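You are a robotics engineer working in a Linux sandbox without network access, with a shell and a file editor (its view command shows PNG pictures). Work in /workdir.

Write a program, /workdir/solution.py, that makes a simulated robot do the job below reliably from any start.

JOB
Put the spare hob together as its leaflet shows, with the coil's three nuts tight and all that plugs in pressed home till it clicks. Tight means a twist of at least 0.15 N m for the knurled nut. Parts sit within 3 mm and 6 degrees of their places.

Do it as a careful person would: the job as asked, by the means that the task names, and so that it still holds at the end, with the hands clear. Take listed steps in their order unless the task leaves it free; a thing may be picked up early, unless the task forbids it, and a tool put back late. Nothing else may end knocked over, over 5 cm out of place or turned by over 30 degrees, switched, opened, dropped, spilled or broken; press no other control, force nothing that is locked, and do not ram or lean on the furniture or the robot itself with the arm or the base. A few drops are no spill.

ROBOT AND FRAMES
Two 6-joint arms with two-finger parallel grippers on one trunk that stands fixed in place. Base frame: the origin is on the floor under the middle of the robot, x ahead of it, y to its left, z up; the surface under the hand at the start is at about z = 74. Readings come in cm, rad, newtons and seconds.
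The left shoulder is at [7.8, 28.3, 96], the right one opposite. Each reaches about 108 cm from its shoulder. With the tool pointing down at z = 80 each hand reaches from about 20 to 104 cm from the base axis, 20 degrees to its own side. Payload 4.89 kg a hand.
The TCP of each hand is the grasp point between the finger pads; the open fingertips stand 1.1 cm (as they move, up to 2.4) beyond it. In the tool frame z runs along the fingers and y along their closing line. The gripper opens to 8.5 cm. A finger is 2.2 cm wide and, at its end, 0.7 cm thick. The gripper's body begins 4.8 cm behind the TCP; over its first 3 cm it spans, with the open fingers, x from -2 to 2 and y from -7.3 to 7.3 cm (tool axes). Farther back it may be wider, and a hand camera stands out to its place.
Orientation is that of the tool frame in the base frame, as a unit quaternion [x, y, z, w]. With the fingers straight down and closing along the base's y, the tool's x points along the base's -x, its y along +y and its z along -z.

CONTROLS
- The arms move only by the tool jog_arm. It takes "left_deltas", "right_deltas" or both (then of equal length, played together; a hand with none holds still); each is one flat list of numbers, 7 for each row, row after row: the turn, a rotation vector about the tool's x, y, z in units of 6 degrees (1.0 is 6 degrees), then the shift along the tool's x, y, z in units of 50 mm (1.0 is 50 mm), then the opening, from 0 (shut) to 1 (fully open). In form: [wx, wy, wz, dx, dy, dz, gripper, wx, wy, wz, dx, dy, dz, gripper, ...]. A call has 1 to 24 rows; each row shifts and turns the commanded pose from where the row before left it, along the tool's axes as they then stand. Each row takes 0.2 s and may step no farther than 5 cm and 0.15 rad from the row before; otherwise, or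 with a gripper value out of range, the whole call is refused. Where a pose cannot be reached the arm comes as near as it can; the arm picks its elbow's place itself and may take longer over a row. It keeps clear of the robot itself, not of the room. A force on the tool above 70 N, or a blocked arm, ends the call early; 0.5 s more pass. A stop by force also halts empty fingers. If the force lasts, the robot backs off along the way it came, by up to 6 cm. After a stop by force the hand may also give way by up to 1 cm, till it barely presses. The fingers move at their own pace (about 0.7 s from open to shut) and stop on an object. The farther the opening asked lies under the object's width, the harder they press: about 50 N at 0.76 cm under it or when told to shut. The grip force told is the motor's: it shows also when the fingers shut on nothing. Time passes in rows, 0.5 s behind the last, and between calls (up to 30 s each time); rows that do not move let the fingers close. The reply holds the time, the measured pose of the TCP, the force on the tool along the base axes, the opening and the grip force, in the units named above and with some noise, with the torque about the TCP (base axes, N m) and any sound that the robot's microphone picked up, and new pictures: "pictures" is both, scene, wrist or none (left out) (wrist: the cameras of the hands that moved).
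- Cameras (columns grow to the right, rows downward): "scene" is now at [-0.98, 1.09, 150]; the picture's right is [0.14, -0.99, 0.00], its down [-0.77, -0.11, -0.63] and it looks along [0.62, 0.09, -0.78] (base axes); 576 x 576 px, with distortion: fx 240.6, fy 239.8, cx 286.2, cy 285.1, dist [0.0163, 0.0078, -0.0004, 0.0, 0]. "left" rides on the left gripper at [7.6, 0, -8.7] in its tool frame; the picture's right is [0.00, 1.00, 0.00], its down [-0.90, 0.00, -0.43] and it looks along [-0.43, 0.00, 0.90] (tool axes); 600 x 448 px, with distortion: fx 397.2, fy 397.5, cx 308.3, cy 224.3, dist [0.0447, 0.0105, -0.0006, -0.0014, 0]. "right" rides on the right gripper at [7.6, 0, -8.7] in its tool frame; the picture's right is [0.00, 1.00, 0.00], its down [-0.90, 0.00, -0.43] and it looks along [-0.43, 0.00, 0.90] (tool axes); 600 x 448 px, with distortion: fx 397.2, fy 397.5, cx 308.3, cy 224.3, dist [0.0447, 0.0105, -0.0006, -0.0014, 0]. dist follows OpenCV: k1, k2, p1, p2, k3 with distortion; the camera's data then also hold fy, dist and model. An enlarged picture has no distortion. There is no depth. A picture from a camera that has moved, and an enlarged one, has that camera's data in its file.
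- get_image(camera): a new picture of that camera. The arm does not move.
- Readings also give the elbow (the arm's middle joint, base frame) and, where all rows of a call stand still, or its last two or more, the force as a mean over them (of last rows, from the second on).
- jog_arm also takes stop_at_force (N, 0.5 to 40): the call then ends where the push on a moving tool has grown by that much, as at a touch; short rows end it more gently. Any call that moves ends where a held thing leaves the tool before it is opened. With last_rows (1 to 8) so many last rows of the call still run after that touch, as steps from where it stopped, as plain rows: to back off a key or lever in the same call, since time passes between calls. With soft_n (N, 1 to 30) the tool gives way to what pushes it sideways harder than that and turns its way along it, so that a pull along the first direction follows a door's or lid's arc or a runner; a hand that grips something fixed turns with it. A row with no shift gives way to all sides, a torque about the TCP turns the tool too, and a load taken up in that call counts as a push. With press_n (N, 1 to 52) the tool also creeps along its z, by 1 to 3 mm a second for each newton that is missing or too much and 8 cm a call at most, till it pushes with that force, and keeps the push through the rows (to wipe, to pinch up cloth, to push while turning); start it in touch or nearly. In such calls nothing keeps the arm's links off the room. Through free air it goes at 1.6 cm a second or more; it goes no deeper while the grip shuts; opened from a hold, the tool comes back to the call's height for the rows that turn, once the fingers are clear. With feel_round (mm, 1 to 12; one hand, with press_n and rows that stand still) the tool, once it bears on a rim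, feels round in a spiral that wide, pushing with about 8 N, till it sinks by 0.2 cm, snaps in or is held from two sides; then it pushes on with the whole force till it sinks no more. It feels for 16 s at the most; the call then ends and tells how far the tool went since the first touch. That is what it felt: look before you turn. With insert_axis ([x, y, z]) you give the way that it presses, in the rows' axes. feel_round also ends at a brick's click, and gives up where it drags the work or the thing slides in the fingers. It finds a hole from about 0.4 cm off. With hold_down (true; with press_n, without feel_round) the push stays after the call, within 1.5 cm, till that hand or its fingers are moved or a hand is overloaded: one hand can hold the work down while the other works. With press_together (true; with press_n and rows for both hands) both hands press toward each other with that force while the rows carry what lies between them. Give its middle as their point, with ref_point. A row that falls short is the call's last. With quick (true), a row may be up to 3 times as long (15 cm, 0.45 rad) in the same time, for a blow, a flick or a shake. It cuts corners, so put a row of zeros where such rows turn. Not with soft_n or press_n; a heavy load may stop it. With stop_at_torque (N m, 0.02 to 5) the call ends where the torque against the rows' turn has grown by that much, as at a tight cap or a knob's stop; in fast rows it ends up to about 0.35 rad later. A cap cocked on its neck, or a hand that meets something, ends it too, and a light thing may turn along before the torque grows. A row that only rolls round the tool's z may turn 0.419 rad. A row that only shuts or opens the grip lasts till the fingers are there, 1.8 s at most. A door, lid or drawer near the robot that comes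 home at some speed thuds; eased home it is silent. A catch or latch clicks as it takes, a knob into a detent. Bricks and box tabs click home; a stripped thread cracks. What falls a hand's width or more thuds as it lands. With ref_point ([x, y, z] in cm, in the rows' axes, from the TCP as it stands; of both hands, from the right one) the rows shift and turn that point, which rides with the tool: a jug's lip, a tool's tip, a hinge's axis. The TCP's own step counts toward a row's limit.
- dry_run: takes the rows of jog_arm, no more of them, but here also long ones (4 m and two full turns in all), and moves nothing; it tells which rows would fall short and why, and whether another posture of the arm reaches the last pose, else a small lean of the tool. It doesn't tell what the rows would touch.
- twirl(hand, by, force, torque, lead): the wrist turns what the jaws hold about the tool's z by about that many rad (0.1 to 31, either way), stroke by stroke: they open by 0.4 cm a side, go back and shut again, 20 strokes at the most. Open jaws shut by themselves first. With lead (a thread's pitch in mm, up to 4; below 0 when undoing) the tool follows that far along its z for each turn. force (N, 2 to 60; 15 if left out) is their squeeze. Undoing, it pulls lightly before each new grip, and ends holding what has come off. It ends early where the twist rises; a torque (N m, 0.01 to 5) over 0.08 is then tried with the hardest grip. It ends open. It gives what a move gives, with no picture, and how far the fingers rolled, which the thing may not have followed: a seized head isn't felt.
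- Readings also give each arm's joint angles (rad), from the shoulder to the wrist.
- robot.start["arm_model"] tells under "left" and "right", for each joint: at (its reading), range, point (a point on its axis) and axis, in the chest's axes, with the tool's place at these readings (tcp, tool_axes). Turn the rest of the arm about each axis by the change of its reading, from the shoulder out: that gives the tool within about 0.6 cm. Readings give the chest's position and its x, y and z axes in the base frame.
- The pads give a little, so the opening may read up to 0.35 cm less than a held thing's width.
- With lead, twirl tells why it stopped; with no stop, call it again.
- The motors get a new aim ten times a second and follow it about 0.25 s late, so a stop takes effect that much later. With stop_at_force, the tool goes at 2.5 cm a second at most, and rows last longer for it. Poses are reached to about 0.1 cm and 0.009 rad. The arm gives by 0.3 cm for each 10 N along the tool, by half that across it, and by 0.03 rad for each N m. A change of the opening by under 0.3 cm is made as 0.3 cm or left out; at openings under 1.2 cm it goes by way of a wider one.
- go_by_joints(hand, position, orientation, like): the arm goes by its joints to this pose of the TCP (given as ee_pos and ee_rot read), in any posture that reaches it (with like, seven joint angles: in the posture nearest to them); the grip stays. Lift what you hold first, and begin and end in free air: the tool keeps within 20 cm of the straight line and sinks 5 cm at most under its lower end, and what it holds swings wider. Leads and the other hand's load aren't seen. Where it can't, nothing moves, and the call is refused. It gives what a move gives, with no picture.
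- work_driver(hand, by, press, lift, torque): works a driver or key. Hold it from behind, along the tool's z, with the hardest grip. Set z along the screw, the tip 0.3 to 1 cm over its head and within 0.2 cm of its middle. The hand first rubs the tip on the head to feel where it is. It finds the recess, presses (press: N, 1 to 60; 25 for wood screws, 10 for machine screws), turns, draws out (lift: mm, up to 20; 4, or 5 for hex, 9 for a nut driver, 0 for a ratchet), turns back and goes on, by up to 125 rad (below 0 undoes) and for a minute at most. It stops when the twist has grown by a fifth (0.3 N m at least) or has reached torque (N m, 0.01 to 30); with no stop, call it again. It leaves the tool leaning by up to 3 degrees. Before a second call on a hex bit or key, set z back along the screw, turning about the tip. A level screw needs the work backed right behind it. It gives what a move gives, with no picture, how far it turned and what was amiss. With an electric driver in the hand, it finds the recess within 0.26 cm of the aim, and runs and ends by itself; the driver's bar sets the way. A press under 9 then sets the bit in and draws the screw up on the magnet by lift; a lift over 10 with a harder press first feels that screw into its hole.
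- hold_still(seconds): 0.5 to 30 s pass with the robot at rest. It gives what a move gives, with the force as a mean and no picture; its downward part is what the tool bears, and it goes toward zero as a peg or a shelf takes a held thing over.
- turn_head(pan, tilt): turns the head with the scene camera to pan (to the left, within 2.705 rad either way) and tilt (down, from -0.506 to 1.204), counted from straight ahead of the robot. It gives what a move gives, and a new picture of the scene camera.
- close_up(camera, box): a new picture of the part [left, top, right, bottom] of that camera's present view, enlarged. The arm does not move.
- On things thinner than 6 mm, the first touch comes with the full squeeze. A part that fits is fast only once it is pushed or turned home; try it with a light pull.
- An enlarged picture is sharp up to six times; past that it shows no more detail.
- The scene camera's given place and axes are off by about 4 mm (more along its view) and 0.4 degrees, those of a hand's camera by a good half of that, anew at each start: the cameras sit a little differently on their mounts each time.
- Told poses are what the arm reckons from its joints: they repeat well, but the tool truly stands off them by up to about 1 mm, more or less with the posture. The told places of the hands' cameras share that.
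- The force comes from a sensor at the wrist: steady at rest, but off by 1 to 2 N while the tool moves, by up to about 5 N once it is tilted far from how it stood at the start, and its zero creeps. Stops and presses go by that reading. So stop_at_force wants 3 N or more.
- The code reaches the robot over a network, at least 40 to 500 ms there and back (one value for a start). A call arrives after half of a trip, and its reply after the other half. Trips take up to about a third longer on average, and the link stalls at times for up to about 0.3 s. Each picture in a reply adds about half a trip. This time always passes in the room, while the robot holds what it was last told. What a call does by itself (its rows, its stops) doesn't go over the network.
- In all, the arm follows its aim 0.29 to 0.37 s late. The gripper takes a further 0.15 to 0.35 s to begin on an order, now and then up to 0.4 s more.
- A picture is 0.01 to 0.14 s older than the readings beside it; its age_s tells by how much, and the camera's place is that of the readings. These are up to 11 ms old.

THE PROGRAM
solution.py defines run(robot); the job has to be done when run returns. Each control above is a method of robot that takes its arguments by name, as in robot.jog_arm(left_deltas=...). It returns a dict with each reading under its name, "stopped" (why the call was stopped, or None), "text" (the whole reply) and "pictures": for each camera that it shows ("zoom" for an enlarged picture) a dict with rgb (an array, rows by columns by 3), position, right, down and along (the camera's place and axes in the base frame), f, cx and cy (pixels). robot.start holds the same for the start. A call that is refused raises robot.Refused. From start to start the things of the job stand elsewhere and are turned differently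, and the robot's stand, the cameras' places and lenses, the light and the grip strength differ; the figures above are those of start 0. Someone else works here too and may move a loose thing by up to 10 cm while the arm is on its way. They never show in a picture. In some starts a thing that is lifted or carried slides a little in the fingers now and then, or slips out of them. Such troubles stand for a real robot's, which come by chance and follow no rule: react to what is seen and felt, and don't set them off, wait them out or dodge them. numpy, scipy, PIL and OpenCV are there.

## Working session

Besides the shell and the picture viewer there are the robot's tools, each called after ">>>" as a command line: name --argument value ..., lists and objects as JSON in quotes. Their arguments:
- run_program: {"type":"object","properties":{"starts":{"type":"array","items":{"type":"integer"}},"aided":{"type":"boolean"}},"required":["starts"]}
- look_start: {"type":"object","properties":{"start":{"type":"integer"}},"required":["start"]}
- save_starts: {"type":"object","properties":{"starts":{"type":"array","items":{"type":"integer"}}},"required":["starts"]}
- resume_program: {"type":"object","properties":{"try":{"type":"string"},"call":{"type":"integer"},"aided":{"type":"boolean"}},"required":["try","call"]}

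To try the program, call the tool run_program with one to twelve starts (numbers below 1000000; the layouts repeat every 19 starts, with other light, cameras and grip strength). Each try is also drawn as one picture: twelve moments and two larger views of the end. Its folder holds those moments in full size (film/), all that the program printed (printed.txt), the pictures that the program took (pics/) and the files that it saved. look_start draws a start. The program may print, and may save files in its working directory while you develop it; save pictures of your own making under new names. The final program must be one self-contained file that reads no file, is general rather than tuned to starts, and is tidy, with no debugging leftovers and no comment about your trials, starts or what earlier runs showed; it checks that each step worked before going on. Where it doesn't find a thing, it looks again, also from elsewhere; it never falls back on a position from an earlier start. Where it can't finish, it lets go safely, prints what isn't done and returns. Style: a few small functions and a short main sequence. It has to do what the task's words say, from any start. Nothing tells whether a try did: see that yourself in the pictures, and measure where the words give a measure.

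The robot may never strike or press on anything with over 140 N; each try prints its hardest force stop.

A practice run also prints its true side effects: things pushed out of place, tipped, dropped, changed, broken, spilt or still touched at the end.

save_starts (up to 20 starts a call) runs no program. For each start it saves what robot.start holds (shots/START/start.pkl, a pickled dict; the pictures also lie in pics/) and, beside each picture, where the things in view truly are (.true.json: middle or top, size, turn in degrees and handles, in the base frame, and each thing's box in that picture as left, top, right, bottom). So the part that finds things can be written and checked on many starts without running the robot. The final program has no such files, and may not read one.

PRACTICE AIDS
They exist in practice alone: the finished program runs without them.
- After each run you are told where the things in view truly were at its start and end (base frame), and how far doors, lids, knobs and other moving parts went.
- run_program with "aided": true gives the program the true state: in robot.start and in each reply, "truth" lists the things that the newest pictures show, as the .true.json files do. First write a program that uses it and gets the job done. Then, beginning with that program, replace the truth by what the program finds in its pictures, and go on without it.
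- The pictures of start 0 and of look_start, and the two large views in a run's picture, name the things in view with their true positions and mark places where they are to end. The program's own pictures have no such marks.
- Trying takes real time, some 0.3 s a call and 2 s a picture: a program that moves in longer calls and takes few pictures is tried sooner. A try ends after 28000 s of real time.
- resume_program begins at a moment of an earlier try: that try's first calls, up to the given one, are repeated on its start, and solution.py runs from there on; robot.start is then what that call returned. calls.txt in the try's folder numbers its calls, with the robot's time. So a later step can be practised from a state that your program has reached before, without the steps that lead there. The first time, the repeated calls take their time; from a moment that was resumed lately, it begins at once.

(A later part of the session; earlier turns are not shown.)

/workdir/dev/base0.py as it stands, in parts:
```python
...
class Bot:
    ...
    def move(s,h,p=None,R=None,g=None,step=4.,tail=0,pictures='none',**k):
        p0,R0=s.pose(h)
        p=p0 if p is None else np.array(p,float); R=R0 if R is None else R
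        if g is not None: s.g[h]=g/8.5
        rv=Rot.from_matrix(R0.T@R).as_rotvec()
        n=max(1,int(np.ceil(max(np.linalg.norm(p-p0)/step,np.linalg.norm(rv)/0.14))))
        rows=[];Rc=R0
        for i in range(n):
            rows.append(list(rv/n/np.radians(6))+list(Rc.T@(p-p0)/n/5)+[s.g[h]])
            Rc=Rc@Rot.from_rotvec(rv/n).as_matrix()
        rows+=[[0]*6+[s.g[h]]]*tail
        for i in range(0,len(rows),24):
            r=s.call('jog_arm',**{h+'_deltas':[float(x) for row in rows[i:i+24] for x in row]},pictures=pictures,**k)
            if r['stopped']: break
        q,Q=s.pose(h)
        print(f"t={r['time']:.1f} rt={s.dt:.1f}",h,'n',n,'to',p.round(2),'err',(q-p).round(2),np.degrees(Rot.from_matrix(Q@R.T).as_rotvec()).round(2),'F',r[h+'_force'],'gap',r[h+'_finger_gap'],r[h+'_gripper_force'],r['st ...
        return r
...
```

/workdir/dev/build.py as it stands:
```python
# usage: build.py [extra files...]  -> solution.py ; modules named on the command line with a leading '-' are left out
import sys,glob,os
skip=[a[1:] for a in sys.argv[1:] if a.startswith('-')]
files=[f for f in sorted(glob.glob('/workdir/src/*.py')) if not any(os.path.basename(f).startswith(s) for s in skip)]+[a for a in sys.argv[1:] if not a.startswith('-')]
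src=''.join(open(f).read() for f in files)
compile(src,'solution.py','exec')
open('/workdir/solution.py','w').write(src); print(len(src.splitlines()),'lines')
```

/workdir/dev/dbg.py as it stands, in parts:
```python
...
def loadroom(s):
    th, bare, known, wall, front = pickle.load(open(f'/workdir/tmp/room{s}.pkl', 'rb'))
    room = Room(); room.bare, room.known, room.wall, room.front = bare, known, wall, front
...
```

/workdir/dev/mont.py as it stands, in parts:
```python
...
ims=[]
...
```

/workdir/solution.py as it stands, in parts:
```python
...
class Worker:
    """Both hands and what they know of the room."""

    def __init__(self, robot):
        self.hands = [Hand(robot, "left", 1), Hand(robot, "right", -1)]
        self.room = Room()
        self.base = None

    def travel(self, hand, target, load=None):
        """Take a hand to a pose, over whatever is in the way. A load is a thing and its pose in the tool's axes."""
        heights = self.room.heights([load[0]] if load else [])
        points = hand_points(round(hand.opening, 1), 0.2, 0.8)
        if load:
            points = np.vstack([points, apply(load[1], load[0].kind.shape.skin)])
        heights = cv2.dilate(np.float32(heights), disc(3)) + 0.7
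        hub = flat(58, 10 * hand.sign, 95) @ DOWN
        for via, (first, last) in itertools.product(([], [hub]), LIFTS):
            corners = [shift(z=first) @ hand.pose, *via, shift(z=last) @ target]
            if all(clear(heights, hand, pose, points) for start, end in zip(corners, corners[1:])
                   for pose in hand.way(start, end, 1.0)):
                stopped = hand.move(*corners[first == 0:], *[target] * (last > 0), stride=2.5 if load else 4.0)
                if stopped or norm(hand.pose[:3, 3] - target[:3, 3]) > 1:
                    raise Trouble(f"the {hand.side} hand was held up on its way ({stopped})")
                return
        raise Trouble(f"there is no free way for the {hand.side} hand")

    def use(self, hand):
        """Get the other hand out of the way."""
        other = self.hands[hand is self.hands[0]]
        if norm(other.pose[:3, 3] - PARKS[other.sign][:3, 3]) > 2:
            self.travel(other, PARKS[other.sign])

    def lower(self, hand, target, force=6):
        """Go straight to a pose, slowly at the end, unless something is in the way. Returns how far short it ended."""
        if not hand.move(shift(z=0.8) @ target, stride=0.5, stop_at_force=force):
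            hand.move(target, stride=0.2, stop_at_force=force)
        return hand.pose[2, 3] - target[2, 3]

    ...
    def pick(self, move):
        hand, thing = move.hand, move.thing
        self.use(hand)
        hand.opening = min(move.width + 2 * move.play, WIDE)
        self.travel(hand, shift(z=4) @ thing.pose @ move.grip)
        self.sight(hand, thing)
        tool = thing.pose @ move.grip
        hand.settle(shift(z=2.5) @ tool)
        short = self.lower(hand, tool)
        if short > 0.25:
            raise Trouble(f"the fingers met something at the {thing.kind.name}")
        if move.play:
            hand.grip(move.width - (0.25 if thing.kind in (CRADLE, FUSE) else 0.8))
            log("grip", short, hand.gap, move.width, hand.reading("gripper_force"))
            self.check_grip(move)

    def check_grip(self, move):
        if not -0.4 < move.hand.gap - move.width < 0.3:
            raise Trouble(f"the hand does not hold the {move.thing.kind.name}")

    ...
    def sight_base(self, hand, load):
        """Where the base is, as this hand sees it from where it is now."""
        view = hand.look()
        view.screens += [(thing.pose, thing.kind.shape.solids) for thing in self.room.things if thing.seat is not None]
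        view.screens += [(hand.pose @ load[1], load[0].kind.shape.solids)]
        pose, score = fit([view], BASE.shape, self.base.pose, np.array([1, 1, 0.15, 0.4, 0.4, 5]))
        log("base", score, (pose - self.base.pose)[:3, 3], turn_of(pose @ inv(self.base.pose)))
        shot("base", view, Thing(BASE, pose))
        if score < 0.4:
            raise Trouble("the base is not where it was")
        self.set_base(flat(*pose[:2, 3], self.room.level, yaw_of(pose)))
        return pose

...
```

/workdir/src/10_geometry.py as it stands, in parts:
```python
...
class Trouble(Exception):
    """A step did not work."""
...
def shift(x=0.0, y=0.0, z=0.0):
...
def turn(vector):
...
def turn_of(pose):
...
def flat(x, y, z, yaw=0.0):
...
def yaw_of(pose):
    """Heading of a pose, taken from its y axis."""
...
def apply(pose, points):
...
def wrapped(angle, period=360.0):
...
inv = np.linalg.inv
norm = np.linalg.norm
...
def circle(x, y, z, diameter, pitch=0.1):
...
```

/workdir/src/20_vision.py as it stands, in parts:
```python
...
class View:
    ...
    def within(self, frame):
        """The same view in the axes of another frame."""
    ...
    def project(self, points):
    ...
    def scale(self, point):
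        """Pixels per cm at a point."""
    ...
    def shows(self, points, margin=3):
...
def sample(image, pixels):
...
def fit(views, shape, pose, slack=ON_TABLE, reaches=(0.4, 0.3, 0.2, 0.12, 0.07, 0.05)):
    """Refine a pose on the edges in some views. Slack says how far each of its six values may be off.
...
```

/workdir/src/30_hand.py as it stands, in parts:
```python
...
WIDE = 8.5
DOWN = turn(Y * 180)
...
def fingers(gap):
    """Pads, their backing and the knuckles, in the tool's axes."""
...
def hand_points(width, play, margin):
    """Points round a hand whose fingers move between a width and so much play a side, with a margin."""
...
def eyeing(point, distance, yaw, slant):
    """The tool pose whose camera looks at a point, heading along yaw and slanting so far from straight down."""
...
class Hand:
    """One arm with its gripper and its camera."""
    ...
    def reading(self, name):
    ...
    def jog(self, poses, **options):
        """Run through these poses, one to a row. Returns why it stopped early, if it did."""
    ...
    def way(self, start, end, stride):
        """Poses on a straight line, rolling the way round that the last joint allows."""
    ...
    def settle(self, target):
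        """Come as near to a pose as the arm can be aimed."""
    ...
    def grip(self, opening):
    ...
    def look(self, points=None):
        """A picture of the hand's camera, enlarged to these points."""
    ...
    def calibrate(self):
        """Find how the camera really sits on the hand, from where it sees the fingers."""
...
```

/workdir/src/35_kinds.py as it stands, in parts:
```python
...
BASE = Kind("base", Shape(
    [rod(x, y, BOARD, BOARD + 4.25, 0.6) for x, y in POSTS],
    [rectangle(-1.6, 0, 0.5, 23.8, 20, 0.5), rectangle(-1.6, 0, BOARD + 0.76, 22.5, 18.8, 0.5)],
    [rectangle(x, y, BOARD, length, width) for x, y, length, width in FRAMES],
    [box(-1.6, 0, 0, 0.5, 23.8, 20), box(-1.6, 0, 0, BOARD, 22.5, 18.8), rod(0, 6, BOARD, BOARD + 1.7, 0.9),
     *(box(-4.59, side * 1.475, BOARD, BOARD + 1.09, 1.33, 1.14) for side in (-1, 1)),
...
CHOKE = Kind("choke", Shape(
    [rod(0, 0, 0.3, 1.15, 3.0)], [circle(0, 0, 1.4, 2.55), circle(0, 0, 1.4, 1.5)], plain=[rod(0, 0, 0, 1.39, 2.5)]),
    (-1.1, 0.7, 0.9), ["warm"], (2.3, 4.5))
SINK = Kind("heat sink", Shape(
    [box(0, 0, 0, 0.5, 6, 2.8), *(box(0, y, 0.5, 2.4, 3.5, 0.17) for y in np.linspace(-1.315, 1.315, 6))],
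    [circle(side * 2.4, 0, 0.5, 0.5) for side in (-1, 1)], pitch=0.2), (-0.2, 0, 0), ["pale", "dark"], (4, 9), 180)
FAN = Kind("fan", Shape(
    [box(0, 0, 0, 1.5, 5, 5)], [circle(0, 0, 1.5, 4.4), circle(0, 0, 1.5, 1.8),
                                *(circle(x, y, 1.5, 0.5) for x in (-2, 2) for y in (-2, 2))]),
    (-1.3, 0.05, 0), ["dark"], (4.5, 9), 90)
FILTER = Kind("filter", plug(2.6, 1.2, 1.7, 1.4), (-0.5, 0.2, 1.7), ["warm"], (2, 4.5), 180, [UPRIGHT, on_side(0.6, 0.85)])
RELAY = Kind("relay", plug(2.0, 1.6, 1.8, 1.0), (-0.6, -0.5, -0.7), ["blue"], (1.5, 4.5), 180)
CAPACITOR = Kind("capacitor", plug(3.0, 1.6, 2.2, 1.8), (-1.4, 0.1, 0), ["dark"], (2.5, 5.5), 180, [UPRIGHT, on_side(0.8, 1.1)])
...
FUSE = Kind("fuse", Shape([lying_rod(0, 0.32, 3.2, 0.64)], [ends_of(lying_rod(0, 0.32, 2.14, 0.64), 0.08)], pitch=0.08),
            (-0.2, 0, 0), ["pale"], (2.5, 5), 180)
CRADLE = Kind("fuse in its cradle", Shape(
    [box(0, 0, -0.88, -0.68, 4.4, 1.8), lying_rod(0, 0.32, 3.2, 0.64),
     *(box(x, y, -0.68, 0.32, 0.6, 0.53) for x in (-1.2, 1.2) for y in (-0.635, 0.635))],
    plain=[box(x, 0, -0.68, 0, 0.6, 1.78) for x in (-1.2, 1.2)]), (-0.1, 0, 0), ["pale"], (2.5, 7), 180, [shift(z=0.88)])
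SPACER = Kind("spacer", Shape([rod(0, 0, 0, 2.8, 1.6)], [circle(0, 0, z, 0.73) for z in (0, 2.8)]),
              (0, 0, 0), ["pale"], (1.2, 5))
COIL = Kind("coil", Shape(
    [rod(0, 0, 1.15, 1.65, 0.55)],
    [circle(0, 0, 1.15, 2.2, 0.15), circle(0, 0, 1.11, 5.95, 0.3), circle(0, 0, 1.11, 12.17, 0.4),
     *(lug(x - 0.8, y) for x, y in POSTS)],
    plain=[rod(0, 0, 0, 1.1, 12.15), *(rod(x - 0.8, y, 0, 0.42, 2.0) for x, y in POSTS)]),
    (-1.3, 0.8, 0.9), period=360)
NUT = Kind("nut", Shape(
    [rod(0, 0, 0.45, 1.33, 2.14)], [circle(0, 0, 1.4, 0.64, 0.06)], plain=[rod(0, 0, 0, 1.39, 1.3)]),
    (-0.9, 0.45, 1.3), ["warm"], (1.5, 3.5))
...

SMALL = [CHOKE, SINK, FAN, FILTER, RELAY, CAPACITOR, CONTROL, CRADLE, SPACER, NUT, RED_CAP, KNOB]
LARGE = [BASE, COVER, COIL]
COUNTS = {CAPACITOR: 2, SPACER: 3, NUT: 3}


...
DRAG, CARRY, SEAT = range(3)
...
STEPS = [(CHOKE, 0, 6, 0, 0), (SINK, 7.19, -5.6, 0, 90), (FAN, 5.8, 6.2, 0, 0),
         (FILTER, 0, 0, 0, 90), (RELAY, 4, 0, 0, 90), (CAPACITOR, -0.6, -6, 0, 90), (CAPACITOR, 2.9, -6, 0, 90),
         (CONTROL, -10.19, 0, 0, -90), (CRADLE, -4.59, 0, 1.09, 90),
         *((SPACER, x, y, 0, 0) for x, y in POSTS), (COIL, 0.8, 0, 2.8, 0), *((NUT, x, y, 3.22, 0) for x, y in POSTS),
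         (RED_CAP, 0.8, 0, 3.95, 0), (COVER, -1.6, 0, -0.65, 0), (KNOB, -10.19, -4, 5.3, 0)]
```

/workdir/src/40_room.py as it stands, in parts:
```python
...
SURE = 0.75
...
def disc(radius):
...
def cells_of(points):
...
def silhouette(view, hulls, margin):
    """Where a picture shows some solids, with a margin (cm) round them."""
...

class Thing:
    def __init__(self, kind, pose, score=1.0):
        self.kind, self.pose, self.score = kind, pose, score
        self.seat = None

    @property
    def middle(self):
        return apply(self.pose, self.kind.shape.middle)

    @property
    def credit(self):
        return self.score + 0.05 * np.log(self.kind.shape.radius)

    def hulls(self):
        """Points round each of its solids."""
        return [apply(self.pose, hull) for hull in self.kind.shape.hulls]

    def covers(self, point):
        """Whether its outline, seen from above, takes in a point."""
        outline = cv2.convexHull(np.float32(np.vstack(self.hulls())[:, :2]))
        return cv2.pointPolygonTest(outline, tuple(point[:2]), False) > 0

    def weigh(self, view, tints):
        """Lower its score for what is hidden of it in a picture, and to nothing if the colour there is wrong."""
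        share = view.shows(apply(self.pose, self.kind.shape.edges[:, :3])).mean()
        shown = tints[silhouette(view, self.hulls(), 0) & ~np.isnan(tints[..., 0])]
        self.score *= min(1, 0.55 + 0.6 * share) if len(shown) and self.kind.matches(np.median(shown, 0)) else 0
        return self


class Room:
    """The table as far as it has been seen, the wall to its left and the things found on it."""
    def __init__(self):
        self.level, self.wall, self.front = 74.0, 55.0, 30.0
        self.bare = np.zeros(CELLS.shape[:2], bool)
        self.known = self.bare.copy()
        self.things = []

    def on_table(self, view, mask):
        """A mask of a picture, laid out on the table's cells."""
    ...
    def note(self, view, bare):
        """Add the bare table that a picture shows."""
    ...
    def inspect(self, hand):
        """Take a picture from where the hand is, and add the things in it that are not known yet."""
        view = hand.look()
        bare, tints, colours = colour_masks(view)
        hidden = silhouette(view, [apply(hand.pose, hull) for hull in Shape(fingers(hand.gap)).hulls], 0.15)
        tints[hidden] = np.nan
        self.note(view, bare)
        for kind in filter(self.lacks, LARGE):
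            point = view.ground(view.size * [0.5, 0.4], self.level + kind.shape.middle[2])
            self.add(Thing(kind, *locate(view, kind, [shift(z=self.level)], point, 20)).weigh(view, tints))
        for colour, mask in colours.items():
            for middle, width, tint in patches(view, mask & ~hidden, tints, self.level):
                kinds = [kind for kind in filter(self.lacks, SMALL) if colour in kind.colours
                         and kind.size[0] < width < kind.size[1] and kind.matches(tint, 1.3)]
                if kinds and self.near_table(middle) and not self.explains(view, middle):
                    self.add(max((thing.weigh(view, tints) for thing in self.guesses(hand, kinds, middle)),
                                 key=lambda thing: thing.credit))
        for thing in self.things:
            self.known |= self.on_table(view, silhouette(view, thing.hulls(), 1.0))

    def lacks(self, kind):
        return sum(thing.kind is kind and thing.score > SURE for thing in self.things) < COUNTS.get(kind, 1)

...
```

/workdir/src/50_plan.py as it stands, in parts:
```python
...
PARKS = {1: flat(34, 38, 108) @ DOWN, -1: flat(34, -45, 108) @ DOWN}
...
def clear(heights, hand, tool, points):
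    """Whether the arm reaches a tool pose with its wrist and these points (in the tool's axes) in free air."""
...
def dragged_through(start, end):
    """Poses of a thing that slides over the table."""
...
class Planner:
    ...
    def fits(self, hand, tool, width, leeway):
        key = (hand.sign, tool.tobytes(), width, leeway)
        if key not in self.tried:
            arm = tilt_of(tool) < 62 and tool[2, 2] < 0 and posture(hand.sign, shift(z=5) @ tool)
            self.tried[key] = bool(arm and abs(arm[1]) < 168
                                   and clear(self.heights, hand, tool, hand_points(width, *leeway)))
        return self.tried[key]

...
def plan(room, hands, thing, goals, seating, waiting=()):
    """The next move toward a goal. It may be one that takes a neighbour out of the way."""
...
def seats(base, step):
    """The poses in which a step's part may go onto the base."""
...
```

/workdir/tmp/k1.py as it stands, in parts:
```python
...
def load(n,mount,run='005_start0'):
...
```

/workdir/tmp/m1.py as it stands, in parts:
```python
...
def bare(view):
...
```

View /workdir/tmp/a.png

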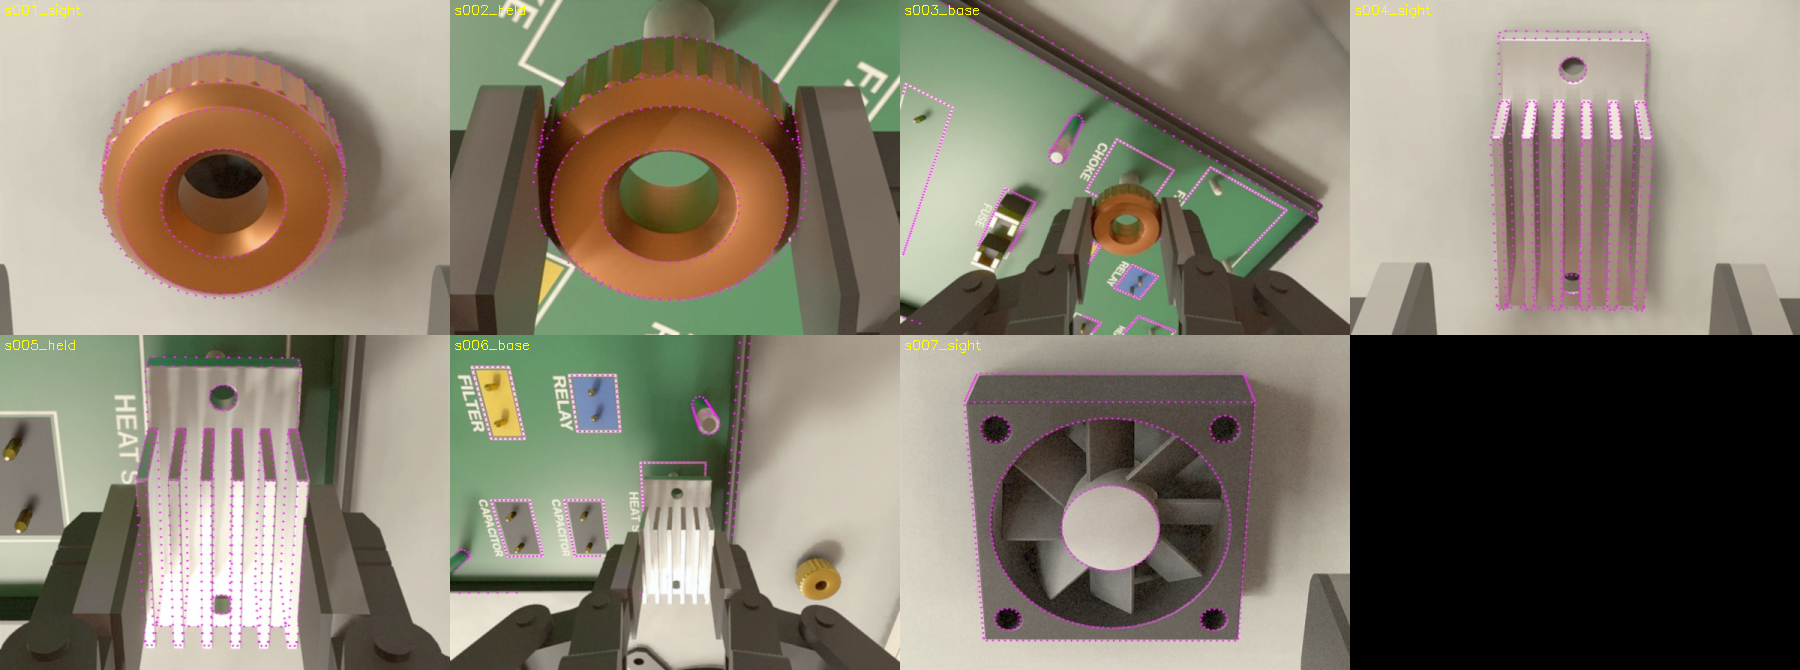

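```bash
cd /workdir
python3 - <<'EOF'
p='src/50_plan.py'; s=open(p).read()
s=s.replace("abs(arm[1]) < 168","abs(arm[1]) < 160")
open(p,'w').write(s)

p='src/35_kinds.py'; s=open(p).read()
s=s.replace("COUNTS = {","PLUGS = {FILTER: (1.4, 1.7), RELAY: (1.0, 1.8), CAPACITOR: (1.8, 2.2)}\nCOUNTS = {")
open(p,'w').write(s)

p='src/40_room.py'; s=open(p).read()
s=s.replace('''class Thing:''','''def wrong_way_up(view, kind, pose):
    """Whether the end of a plug that a picture shows has pin holes where it should have none, or the reverse."""
    spacing, height = PLUGS[kind]
    eye = apply(inv(pose), view.eye)
    tones, end = view.tones(max(0.8, 0.025 * view.scale(pose[:3, 3]))).mean(2), height * (eye[2] > height / 2)
    rings = [[np.median(sample(tones, view.project(apply(pose, circle(side * spacing / 2, 0, end, size)[None, :, :3]))))
              for size in (0.65, 0.18)] for side in (-1, 1)]
    darker = np.mean([outer - inner for outer, inner in rings])
    log("holes", kind.name, end, darker, eye)
    return abs(eye[2] - end) > 0.15 * norm(eye) and (darker > 0.06) == (end > 0)


class Thing:''')
s=s.replace('''        self.note(view, bare)
''','''        self.note(view, bare)
        self.things = [thing for thing in self.things if thing.seat is not None or not view.shows(thing.middle[None])[0]
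                       or bare[silhouette(view, thing.hulls(), 0)].mean() < 0.7]
''')
s=s.replace('''        self.things = []
''','''        self.things = []
        self.counts = {kind: 1 for kind in SMALL + LARGE} | {CAPACITOR: 2, SPACER: 3, NUT: 3, FUSE: 0}
''')
s=s.replace("< COUNTS.get(kind, 1)","< self.counts[kind]")
open(p,'w').write(s)
p='src/35_kinds.py'; s=open(p).read()
s=s.replace("COUNTS = {CAPACITOR: 2, SPACER: 3, NUT: 3}\n","").replace("CONTROL, CRADLE, SPACER","CONTROL, CRADLE, FUSE, SPACER")
s=s.replace("(CRADLE, -4.59","(FUSE, -4.59")
open(p,'w').write(s)
EOF
cat > src/60_work.py <<'EOF'


# ---------------------------------------------------------------- moving things

LIFTS = sorted(itertools.product((0, 2, 4, 7, 10, 14, 20), repeat=2), key=lambda pair: sum(pair) + max(pair))
LOOKOUTS = {-1: [(45, -35, 0, 0), (60, -35, 0, 12), (72, -35, 0, 25), (72, -8, 0, 25), (60, -8, 0, 12), (45, -8, 0, 0)],
            1: [(45, 20, 0, 0), (60, 20, 0, 12), (72, 20, 0, 25), (50, 24, 90, 35)]}


def log(*words):
    pass


def shot(name, view, *things):
    pass


class Worker:
    """Both hands and what they know of the room."""

    def __init__(self, robot):
        self.hands = [Hand(robot, "left", 1), Hand(robot, "right", -1)]
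        self.room = Room()
        self.load = None

    # ------------------------------------------------------------ getting about

    def travel(self, hand, target):
        """Take a hand, and what it holds, to a pose over whatever is in the way."""
        points = hand_points(round(hand.opening, 1), 0.2, 0.8)
        if self.load:
            points = np.vstack([points, apply(inv(self.load.grip), self.load.thing.kind.shape.skin)])
        heights = cv2.dilate(np.float32(self.room.heights([self.load.thing] if self.load else [])), disc(3)) + 0.7
        hub = flat(58, 10 * hand.sign, 95) @ DOWN
        for via, (first, last) in itertools.product(([], [hub]), LIFTS):
            corners = [shift(z=first) @ hand.pose, *via, shift(z=last) @ target]
            if all(clear(heights, hand, pose, points) for start, end in zip(corners, corners[1:])
                   for pose in hand.way(start, end, 1.0)):
                stopped = hand.move(*corners[first == 0:], *[target] * (last > 0), stride=2.5 if self.load else 4.0)
                if stopped or norm(hand.pose[:3, 3] - target[:3, 3]) > 1:
                    raise Trouble(f"the {hand.side} hand was held up on its way ({stopped})")
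                return
        raise Trouble(f"there is no free way for the {hand.side} hand")

    def park(self, hand):
        if hand.pose[2, 3] < 96:
            self.travel(hand, PARKS[hand.sign])
        elif norm(hand.pose[:3, 3] - PARKS[hand.sign][:3, 3]) > 2:
            hand.move(PARKS[hand.sign])

    def use(self, hand):
        """Get the other hand out of the way."""
        self.park(self.hands[hand is self.hands[0]])

    def lower(self, hand, target, force):
        """Go straight to a pose, slowly at the end, unless something is in the way. Returns how far short it ended."""
        if not hand.move(shift(z=0.8) @ target, stride=0.5, stop_at_force=force):
            hand.move(target, stride=0.2, stop_at_force=force)
        return hand.pose[2, 3] - target[2, 3]

    # ------------------------------------------------------------ looking

    def survey(self, offset=0, wanted=None):
        """Look over the table from above, all of it or until a wanted kind has turned up."""
        for hand in self.hands[::-1]:
            self.use(hand)
            self.park(hand)
            hand.opening = WIDE
            along_wall = [(55, None, -90, 0), (78, None, -90, 0)] * (hand.sign > 0)
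            for x, y, yaw, slant in LOOKOUTS[hand.sign] + along_wall:
                hand.move(eyeing([x - abs(offset), y + offset if y else self.room.wall - 12, 112], 0, yaw, slant))
                self.room.inspect(hand)
                if wanted and not self.room.lacks(wanted):
                    return

    def look_round(self, point, kind):
        """Look at the surroundings of a point from some sides, until a kind has turned up."""
        heights, points = self.room.heights(), hand_points(WIDE, 0.2, 1.5)
        for yaw in (0, 70, -70):
            poses = [(hand, eyeing([*point[:2], self.room.level], 34, yaw, slant))
                     for slant in (10, 25, 40) for hand in self.hands]
            hand, pose = next((entry for entry in poses if clear(heights, *entry, points)), (None, None))
            if hand and self.room.lacks(kind):
                self.use(hand)
                hand.opening = WIDE
                self.travel(hand, pose)
                self.room.inspect(hand)

    def find(self, kind):
        """The loose thing of a kind that is known best."""
        for offset, least in ((6, SURE), (-6, 0.68), (None, 0.62)):
            found = [thing for thing in self.room.things if thing.seat is None and thing.score > least
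                     and thing.kind in ([kind, CRADLE] if kind is FUSE and not self.room.counts[FUSE] else [kind])]
            if found:
                return max(found, key=lambda thing: thing.score)
            if offset:
                self.survey(offset, CRADLE if kind is FUSE and not self.room.counts[FUSE] else kind)
        raise Trouble(f"the {kind.name} is nowhere to be seen")

    def sight(self, hand, thing):
        """Look again at a thing under the hand. Returns whether it lies as it was thought to."""
        view, kind = hand.look(np.vstack(thing.hulls())), thing.kind
        pose, score = fit([view], kind.shape, thing.pose)
        log("sight", kind.name, score, (pose - thing.pose)[:2, 3], wrapped(yaw_of(pose) - yaw_of(thing.pose)))
        shot("sight", view, Thing(kind, pose))
        if score < 0.55:
            raise Trouble(f"the {kind.name} is not where it was")
        flipped = kind in PLUGS and wrong_way_up(view, kind, pose)
        thing.pose = pose @ shift(z=PLUGS[kind][1]) @ turn(X * 180) if flipped else pose
        return not flipped

    def sight_load(self):
        """Find how the held thing really sits between the fingers."""
        hand, kind, pose = self.load.hand, self.load.thing.kind, inv(self.load.grip)
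        self.check_grip(self.load)
        view = hand.look(apply(hand.pose @ pose, kind.shape.skin)).within(hand.pose)
        loose = 0.15 + 0.04 * kind.shape.radius
        fits = [fit([view], kind.shape, pose, np.array([loose, loose / 3, deep, 1, tipped, 1]), (0.3, 0.2, 0.12, 0.07, 0.05))
                for deep, tipped in ((0, 0), (loose, 6))]
        seen, score = fits[fits[1][1] > fits[0][1] + 0.08]
        for a, b in fits: log("held", b, (a - pose)[:3, 3], turn_of(a @ inv(pose)))
        shot("held", view, Thing(kind, seen))
        if score > 0.5:
            self.load = self.load._replace(grip=inv(seen))

    def sight_base(self, hand):
        """Where the base is, as this hand sees it from where it is now."""
        view, base = hand.look(), self.find(BASE)
        view.screens += [(thing.pose, thing.kind.shape.solids) for thing in self.room.things if thing.seat is not None]
        if self.load:
            view.screens += [(hand.pose @ inv(self.load.grip), self.load.thing.kind.shape.solids)]
        pose, score = fit([view], BASE.shape, base.pose, np.array([1, 1, 0.15, 0.4, 0.4, 5]))
        log("base", score, (pose - base.pose)[:3, 3], turn_of(pose @ inv(base.pose)))
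        shot("base", view, Thing(BASE, pose))
        if score < 0.4:
            raise Trouble("the base is not where it was")
        base.pose = flat(*pose[:2, 3], self.room.level, yaw_of(pose))
        for thing in self.room.things:
            if thing.seat is not None:
                thing.pose = base.pose @ thing.seat
        return pose

    # ------------------------------------------------------------ handling

    def check_grip(self, move):
        if not -0.4 < move.hand.gap - move.width < 0.3:
            raise Trouble(f"the hand does not hold the {move.thing.kind.name}")

    def take(self, move):
        hand, thing = move.hand, move.thing
        hand.settle(shift(z=2.5) @ thing.pose @ move.grip)
        short = self.lower(hand, thing.pose @ move.grip, 6)
        if short > 0.25:
            raise Trouble(f"the fingers met something at the {thing.kind.name}")
        if move.play:
            hand.grip(move.width - (0.25 if thing.kind in (CRADLE, FUSE) else 0.8))
            log("grip", short, hand.gap, move.width, hand.reading("gripper_force"))
            self.check_grip(move)

    def let_go(self, move):
        move.hand.grip(move.width + 2 * move.play)
        move.hand.move(shift(z=4) @ move.hand.pose, stride=1.5)
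        self.load = None

    def drag(self, move):
        hand, thing = move.hand, move.thing
        hand.jog([pose @ move.grip for pose in dragged_through(thing.pose, move.target)], stop_at_force=25)
        reached = hand.pose @ inv(move.grip)
        thing.pose = flat(*reached[:2, 3], self.room.level, yaw_of(reached))
        self.let_go(move)

    def carry(self, target):
        """Bring the load to just over a pose. Returns how high over it the load is clear of everything."""
        hand, thing = self.load.hand, self.load.thing
        under = apply(target, thing.kind.shape.skin)
        rise = (cv2.dilate(np.float32(self.room.heights([thing])), disc(2))[cells_of(under)] - under[:, 2]).max()
        self.travel(hand, shift(z=rise + 1.2) @ target @ self.load.grip)
        self.sight_load()
        return rise

    def put_down(self, target):
        self.carry(target)
        move = self.load
        move.hand.settle(shift(z=1) @ target @ move.grip)
        log("put", self.lower(move.hand, shift(z=-0.05) @ target @ move.grip, 4), move.hand.reading("force"))
        move.thing.pose = target
        self.let_go(move)

    def seat(self, target):
        seat, rise = inv(self.find(BASE).pose) @ target, self.carry(target)
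        move = self.load
        hand, thing = move.hand, move.thing
        tool = self.sight_base(hand) @ seat @ move.grip
        hand.settle(shift(z=rise + 0.5) @ tool)
        log("aim", (hand.pose - tool)[:2, 3], turn_of(hand.pose @ inv(tool)))
        short = self.lower(hand, tool, 5)
        log("lowered", short, hand.reading("force"), hand.reply["stopped"], hand.reply.get("sound"))
        self.finish(move, tool)
        thing.seat, thing.pose = seat, self.find(BASE).pose @ seat
        self.let_go(move)

    def perform(self, move):
        """Make one move. Returns whether it was made: it is not when a closer look calls for another plan."""
        hand, thing = move.hand, move.thing
        log("MOVE", hand.side, thing.kind.name, move.use, move.play, thing.middle, move.target[:2, 3])
        self.use(hand)
        hand.opening = min(move.width + 2 * move.play, WIDE)
        self.travel(hand, shift(z=4) @ thing.pose @ move.grip)
        if not self.sight(hand, thing):
            return False
        self.take(move)
        if move.use == DRAG:
            self.drag(move)
            return True
        if thing.kind is CRADLE:
            self.room.things.append(Thing(CRADLE, thing.pose))
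            thing.kind, self.room.counts[FUSE] = FUSE, 1
        self.load = move
        hand.move(shift(z=1.5) @ hand.pose, stride=0.5)
        (self.seat if move.use == SEAT else self.put_down)(move.target)
        return True

    def recover(self, move):
        """After a trouble: put back what is still held, or else look for the thing anew."""
        hand, thing = move.hand, move.thing
        if self.load and abs(hand.gap - move.width) < 0.4 and "left the tool" not in str(hand.reply["stopped"]):
            return self.put_down(thing.pose)
        self.let_go(move)
        self.room.things.remove(thing)
        self.look_round(hand.pose[:3, 3], thing.kind)

    def bring(self, kind, goals, seating):
        """Move a thing of a kind to one of the poses that goals gives."""
        for _ in range(16):
            move = plan(self.room, self.hands, self.find(kind), goals(), seating)
            try:
                if self.perform(move) and (move.use == SEAT or move.thing.kind is BASE):
                    return
            except Trouble as trouble:
                print(trouble)
                log("TROUBLE", trouble)
                self.recover(move)
        raise Trouble(f"the {kind.name} would not go to its place")
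EOF
cat > dev/e1.py <<'EOF'

def finish(self, move, tool):
    hand = move.hand
    for n in (10, 25, 48):
        hand.jog([hand.pose] * 10, press_n=n)
        log('press', n, hand.pose[2, 3] - tool[2, 3], hand.reading('force'), hand.reply['stopped'], [l for l in hand.reply['text'].split('\n') if 'ound' in l or 'click' in l], [k for k in hand.reply if 'ound' in k])
        if move.thing.kind in (CHOKE, SINK, FAN, SPACER, COIL) or 'click' in hand.reply['text']: break
Worker.finish = finish
def run(robot):
    w = Worker(robot); w.room = loadroom(11)
    for h in w.hands: h.calibrate()
    try:
        for step in STEPS[:13]:
            w.bring(step[0], lambda: seats(w.find(BASE).pose, step), True)
    except Trouble as e: print(e)
EOF
python3 dev/build.py dev/dbg.py dev/e1.py
```

```text
1315 lines
```

>>> run_program --starts '[11]'

```text
start 11: the program ran to its end; ended at 695 s after 423 calls; force stops 1, the hardest at 85 N; side effects: none; picture: runs/011_start11/film.png
truly, at the start (base frame, cm): fan middle [40.7, -25.6, 74.7], turned -112.0 degrees; heat sink middle [67.0, -4.7, 75.2], turned 47.0 degrees; copper choke middle [57.9, -26.1, 74.7], turned -100.0 degrees; copper coil middle [83.9, -11.0, 74.9], turned -90.0 degrees; white spacer middle [71.6, -32.7, 75.4], turned -177.0 degrees; white spacer middle [60.4, -4.3, 75.4], turned 131.0 degrees; white spacer middle [73.9, -5.3, 75.4], turned -177.0 degrees; glass-topped cover middle [79.9, 41.8, 77.7], turned 169.0 degrees; black capacitor middle [52.8, 22.7, 74.8], turned -14.0 degrees; black capacitor middle [59.2, -18.3, 74.8], turned 117.0 degrees; blue relay middle [67.0, -18.1, 74.9], turned -142.0 degrees; yellow filter middle [47.3, 13.1, 74.6], turned 5.0 degrees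; fuse middle [60.8, 47.8, 75.2], turned -90.0 degrees; control board middle [54.5, 34.6, 75.2], turned 150.0 degrees; knurled nut middle [56.8, 9.4, 74.7], turned 80.0 degrees; knurled nut middle [88.8, 3.9, 74.7], turned -23.0 degrees
truly, at the end (base frame, cm): fan middle [79.5, 19.4, 75.8], turned -90.0 degrees; heat sink middle [80.9, 7.6, 76.3], turned -90.0 degrees; copper choke middle [73.7, 19.2, 75.8], turned -151.0 degrees; copper coil middle [75.5, 13.2, 78.7], turned -90.0 degrees; white spacer middle [69.8, 5.7, 76.5], turned -174.0 degrees; white spacer middle [69.9, 20.7, 76.5], turned 132.0 degrees; white spacer middle [81.9, 13.2, 76.5], turned 170.0 degrees; glass-topped cover middle [79.9, 41.8, 77.7], turned 169.0 degrees; black capacitor middle [76.5, 7.2, 76.2], turned -90.0 degrees; black capacitor middle [73.0, 7.2, 76.2], turned 90.0 degrees; yellow filter middle [73.6, 13.2, 76.0], turned 90.0 degrees; fuse middle [69.0, 13.3, 76.8], turned 90.0 degrees; control board middle [63.4, 13.2, 78.6], turned -90.0 degrees; knurled nut middle [56.8, 9.4, 74.7], turned 80.0 degrees; knurled nut middle [49.7, 17.9, 74.7], turned 16.0 degrees; spare hob base middle [72.0, 13.2, 76.7], turned -90.0 degrees
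there is no free way for the left hand
there is no free way for the left hand
there is no free way for the left hand
there is no free way for the left hand
the right hand was held up on its way (stopped in row 1 (right hand): the held thing left the tool; the commanded pose is now the measured one)
```

```bash
cd /workdir && sed -n '18,400p' runs/011_start11/log.txt | tr '\n' '|' | sed 's/|  \[s/ [s/g; s/  */ /g' | tr '|' '\n' | cut -c1-170
```

```text
held 0.80 [-0.28 0.05 0.23] [-0.22 -0.75 0.14] [s005]
base 0.88 [-0.01 -0.09 -0.19] [-0.06 -0.16 -0.08] [s006]
aim [-0.01 0.04] [ 0.06 -0.05 0.02]
lowered 0.15 [-0.3, 3.5, 1.5] None None
press 10 0.12 [-3.4, 4.7, 10.2] None [] []
MOVE right fan 1 0.60 [ 40.6 -25.58 74.75] [46. 0.]
sight fan 0.89 [ 0.02 -0.04] 0.17 [s007]
grip -0.03 5.02 5.00 43.20
held 0.89 [-0.12 -0.03 0. ] [ 0.01 0. -0.03]
held 0.96 [-0.17 -0.02 0.08] [-0.15 -0.03 -0.04] [s008]
put 0.04 [-0.4, 0.3, 2.1]
MOVE left fan 2 0.60 [46. 0. 74.75] [79.47 19.26]
sight fan 0.76 [-0.05 0.01] 0.10 [s009]
grip 0.02 5.02 5.00 42.20
held 0.58 [-0.06 0.03 0. ] [-0.67 0. -0.43]
held 0.97 [-0.2 -0.01 0.27] [-0.03 -0.15 -0.13] [s010]
base 0.88 [ 0.01 0.17 -0.17] [ 0.03 0.03 -0.03] [s011]
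aim [-0.02 0.07] [-0. -0.06 0.11]
lowered 0.06 [2.9, 0.4, 0.5] None None
press 10 -0.14 [-2.2, 1.3, 13.0] None [] []
MOVE left filter 1 0.35 [47.22 13.15 74.6 ] [46. 4.]
sight filter 0.87 [0.1 0.02] 0.21 [s012]
holes filter 1.70 -0.02 [-0.11 17.23 3.29]
grip -0.09 2.61 2.60 37.50
held 0.40 [0.06 0. 0. ] [-0.13 -0. 0.1 ]
held 0.77 [-0.08 0.07 0.07] [-0.04 7.34 0.22] [s013]
put 0.09 [-1.9, -0.8, -0.3]
MOVE left filter 2 0.60 [46. 4. 74.85] [73.68 13.24]
sight filter 0.90 [0. 0.23] 0.73 [s014]
holes filter 1.70 -0.00 [-7.34 -0.21 15.33]
grip 0.02 1.19 1.20 42.90
held 0.87 [0.01 0.12 0. ] [ 0.5 0. -0.03]
held 0.88 [-0.04 0.12 0.08] [ 0.37 0.11 -0.02] [s015]
base 0.91 [-0.2 0.05 -0.19] [0.02 0.07 0.02] [s016]
aim [ 0.04 -0.04] [-0.27 0.32 -0.22]
lowered 0.31 [0.7, -0.5, 0.8] stopped in row 5 (left hand): the force on the tool changed by as much as was asked; the commanded pose now lies on the row's line, as far a
press 10 0.27 [-0.4, -0.2, 9.7] None [] []
press 25 0.15 [-7.1, 2.3, 25.1] None [] []
press 48 -0.42 [-3.2, -0.1, 4.6] stopped in row 8 (left hand): the force on the tool passed its limit at 85 N (the readings are from after the stop); the commanded pose i
MOVE left relay 2 0.60 [ 66.89 -18.14 74.9 ] [77.48 13.28]
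sight relay 0.83 [0.05 0.12] -0.85 [s017]
holes relay 1.80 0.00 [-7.5 -0.08 15.55]
grip -0.01 1.58 1.60 42.10
held 0.64 [0.02 0.03 0. ] [0.1 0. 0.15]
held 0.73 [-0.05 0.02 0.15] [0.02 0.71 0.1 ] [s018]
base 0.82 [ 0.03 0.01 -0.16] [ 0.12 -0.23 -0.06] [s019]
aim [ 0.01 -0.01] [ 0.39 -0.2 0.44]
lowered 0.54 [1.1, -0.2, 1.1] stopped in row 3 (left hand): the force on the tool changed by as much as was asked; the commanded pose now lies on the row's line, as far a
press 10 0.46 [-0.2, 3.4, 10.2] None [] []
press 25 -0.04 [-4.0, 3.0, 24.1] None [] []
press 48 -0.06 [-10.9, 5.8, 47.7] None [] []
MOVE left capacitor 1 0.35 [ 59.13 -18.3 74.8 ] [46. 4.]
sight capacitor 0.88 [0.2 0.16] 0.32 [s020]
holes capacitor 2.20 0.65 [-0.05 9.72 13.1 ]
MOVE left capacitor 1 0.35 [ 59.34 -18.14 74.8 ] [46. 4.]
sight capacitor 0.87 [-0.3 -0.17] -0.27 [s021]
holes capacitor 2.20 -0.01 [ -0.21 -16.98 3.67]
grip -0.02 3.00 3.00 38.90
held 0.44 [-0.01 0.01 0. ] [-0.05 -0. 0.05]
held 0.97 [-0.29 0.07 0.22] [0. 5.98 0.19] [s022]
put 0.10 [2.5, -0.5, 1.3]
MOVE left capacitor 2 0.60 [46. 4. 75.1] [72.89 7.3 ]
sight capacitor 0.73 [-0.3 -0.26] 0.37 [s023]
holes capacitor 2.20 0.00 [-0.16 -7.05 15.85]
grip -0.07 3.00 3.00 32.90
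held 0.79 [ 0. -0.02 0. ] [-0.16 0. -0.11]
held 0.90 [-0.17 0.01 0.21] [-0.12 -0.42 -0.06] [s024]
base 0.91 [ 0.18 -0.05 -0.14] [-0. -0.05 0.05] [s025]
aim [-0.03 -0.01] [0.01 0.08 0.16]
lowered 0.45 [1.6, -1.0, 0.0] stopped in row 4 (left hand): the force on the tool changed by as much as was asked; the commanded pose now lies on the row's line, as far a
press 10 0.39 [0.7, 0.3, 9.6] None [] []
press 25 -0.19 [-4.1, 2.7, 24.3] None [] []
press 48 -0.57 [-7.8, 5.1, 48.7] None [] []
MOVE left capacitor 1 0.35 [52.92 22.75 74.8 ] [46. 4.]
TROUBLE there is no free way for the left hand
MOVE left capacitor 1 0.35 [52.7 22.79 74.8 ] [46. 4.]
TROUBLE there is no free way for the left hand
MOVE left capacitor 1 0.35 [52.7 22.81 74.8 ] [46. 4.]
TROUBLE there is no free way for the left hand
MOVE left capacitor 1 0.35 [52.68 22.79 74.8 ] [46. 4.]
TROUBLE there is no free way for the left hand
MOVE left capacitor 1 0.35 [52.7 22.79 74.8 ] [46. 4.]
sight capacitor 0.97 [-0.01 0.26] 0.05 [s026]
holes capacitor 2.20 0.01 [-0.01 6.61 14.05]
grip 0.00 3.00 3.00 43.20
held 0.27 [-0.03 0.01 0. ] [0.07 0. 0. ]
held 0.49 [0.2 0.01 0.18] [0.11 7.51 0.01] [s027]
put 0.00 [-1.6, -0.1, -1.3]
MOVE left capacitor 2 0.60 [46. 4. 75.1] [76.57 7.24]
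sight capacitor 0.74 [-0.16 0.05] 1.60 [s028]
holes capacitor 2.20 -0.00 [-0.22 -7.41 15.88]
grip -0.01 3.00 3.00 33.30
held 0.64 [ 0.26 -0.06 0. ] [-0.4 0. -0.07]
held 0.86 [-0.11 0.03 0.49] [-0.17 -1.13 -0.08] [s029]
base 0.89 [ 0.02 -0. -0.14] [ 0.03 -0.01 -0.08] [s030]
aim [0. 0.03] [ 0.02 0.02 -0.09]
lowered 0.40 [1.3, 0.2, 0.0] stopped in row 3 (left hand): the force on the tool changed by as much as was asked; the commanded pose now lies on the row's line, as far al
press 10 0.36 [-0.2, 3.9, 9.4] None [] []
press 25 -0.14 [-5.6, 6.3, 26.2] None [] []
press 48 -0.83 [-6.8, 8.3, 47.4] None [] []
MOVE left control board 1 0.60 [54.65 34.51 75.21] [43.63 -0.37]
sight control board 0.73 [-0.2 0.1] 0.03 [s031]
grip -0.04 3.60 3.55 43.10
held 0.81 [0.08 0.11 0. ] [-0.04 0. -0.09]
held 0.91 [0.03 0.08 0.11] [-0.2 0.45 -0.19] [s032]
put 0.03 [0.2, 0.0, -0.4]
MOVE left control board 1 0.60 [46. 2. 75.21] [46. 2.]
sight control board 0.85 [-0.12 -0.17] -0.31 [s033]
grip 0.04 3.60 3.55 43.30
held 0.35 [-0.08 0.07 0. ] [0.15 0. 1.25]
held 0.47 [-0.15 0. -0.06] [ 0.53 -0.67 0.28] [s034]
put -0.03 [2.0, -0.6, 0.6]
MOVE left control board 2 0.60 [46. 2. 77.4] [63.51 13.27]
sight control board 0.82 [ 0.14 -0.11] -0.29 [s035]
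grip -0.05 2.01 1.95 42.90
held 0.81 [0.04 0.12 0. ] [-0.03 0. -0.03]
held 0.81 [0.08 0.16 0.07] [-0.87 0.89 -0.37] [s036]
base 0.89 [-0.24 0.03 -0.17] [-0.01 0.12 0.03] [s037]
aim [ 0. -0.] [-0.07 0.16 0.02]
lowered 0.20 [0.3, -0.6, 0.8] stopped in row 4 (left hand): the force on the tool changed by as much as was asked; the commanded pose now lies on the row's line, as far a
press 10 0.17 [0.4, 0.5, 11.0] None [] []
press 25 0.06 [-7.0, 0.8, 23.4] None [] []
press 48 0.05 [-10.5, 4.5, 47.2] None [] []
MOVE left fuse in its cradle 2 0.60 [60.74 47.59 74.76] [68.87 13.28]
sight fuse in its cradle 0.79 [-0.19 0.36] 0.18 [s038]
grip 0.00 0.63 0.64 53.10
held 0.84 [-0.1 0.05 0. ] [-0.08 -0. -0.24]
held 0.90 [-0.07 0.05 -0.01] [-0.11 1.11 -0.28] [s039]
base 0.55 [0.07 0.01 0.19] [ 0.09 0.37 -0.31] [s040]
aim [-0. -0.02] [ 0.16 -0.07 0.05]
lowered 0.25 [0.6, -0.6, -0.7] stopped in row 5 (left hand): the force on the tool changed by as much as was asked; the commanded pose now lies on the row's line, as far 
press 10 0.17 [-0.7, 4.3, 8.4] None [] []
press 25 -0.03 [-3.0, 11.8, 21.5] None [] []
press 48 -0.22 [-10.8, 22.2, 41.9] None [] []
MOVE left spacer 2 0.60 [73.89 -5.42 75.4 ] [81.83 13.21]
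sight spacer 0.91 [0.01 0.13] 2.92 [s041]
grip -0.03 1.58 1.60 38.00
held 0.81 [-0.06 0.06 0. ] [0.04 0. 0. ]
held 0.85 [-0.17 0.05 0.12] [-0.1 -0.33 -0. ] [s042]
base 0.78 [ 0.19 -0.03 -0.19] [ 0.03 -0.07 0.4 ] [s043]
aim [ 0.02 -0.03] [ 0.04 0.07 -0.29]
lowered 4.32 [0.2, -0.6, -0.4] stopped in row 3 (left hand): the force on the tool changed by as much as was asked; the commanded pose now lies on the row's line, as far 
press 10 1.08 [-3.4, 0.0, 1.5] None [] []
MOVE left spacer 2 0.60 [60.32 -4.35 75.4 ] [69.92 20.76]
sight spacer 0.92 [0.02 0.06] -0.27 [s044]
grip 0.00 1.55 1.60 32.70
held 0.79 [0.03 0.03 0. ] [0.11 0. 0. ]
held 0.85 [-0.09 0. 0.15] [ 0.17 -0.23 0. ] [s045]
base 0.87 [-0.03 -0.01 -0.15] [ 0.14 -0.07 0.02] [s046]
aim [-0.03 0.04] [-0.25 0.07 0.15]
lowered 0.11 [-0.3, 0.0, 0.5] stopped in row 5 (left hand): the force on the tool changed by as much as was asked; the commanded pose now lies on the row's line, as far a
press 10 0.11 [-5.8, 0.5, 11.0] None [] []
MOVE right spacer 2 0.60 [ 71.49 -32.74 75.4 ] [69.89 5.74]
sight spacer 0.87 [ 0.09 -0.07] -2.29 [s047]
grip 0.01 1.58 1.60 32.90
held 0.89 [0.02 0.01 0. ] [ 0.29 0. -0. ]
held 0.91 [-0.03 0.01 0.1 ] [0.03 0.32 0. ] [s048]
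base 0.87 [-0.05 -0.13 -0.06] [-0.07 0.13 -0.07] [s049]
aim [ 0.01 -0.02] [ 0.02 -0.13 0.11]
lowered 0.03 [-0.5, 0.8, 1.2] None None
press 10 0.02 [-2.6, -0.4, 10.3] None [] []
MOVE right coil 2 0.60 [ 83.68 -11.13 75.04] [74.44 13.11]
sight coil 0.69 [ 0.06 -0. ] 0.03 [s050]
grip -0.01 2.21 2.20 40.00
TROUBLE the right hand was held up on its way (stopped in row 1 (right hand): the held thing left the tool; the commanded pose is now the measured one)
MOVE right coil 2 0.60 [ 83.77 -11.06 75.04] [74.44 13.11]
sight coil 0.64 [-0.04 -0.13] 0.26 [s051]
grip 0.01 2.21 2.20 40.20
held 0.63 [-0.04 -0. 0. ] [-0.53 0. -0.11]
held 0.79 [-0.06 -0.01 0.1 ] [-0.08 0.65 0.19] [s052]
base 0.69 [ 0.06 0.03 -0.14] [ 0.05 -0.29 -0.02] [s053]
aim [0.01 0.04] [-0.32 -0.21 -0.18]
lowered 0.03 [-0.6, 0.2, -1.6] None None
press 10 -0.01 [-2.5, -0.8, 6.7] None [] []
```

```bash
cd /workdir && ls runs/011_start11/film | head -20; grep -i -n "click\|sound\|hear" runs/011_start11/calls.txt | head; python3 dev/mont.py tmp/a.png 4 0.75 runs/011_start11/s0{13,16,22,27,34,39,40,43}*.jpg
```

```text
00_0s.png
01_26s.png
02_70s.png
03_94s.png
04_124s.png
05_175s.png
06_218s.png
07_305s.png
08_380s.png
09_472s.png
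10_649s.png
11_695s.png
```

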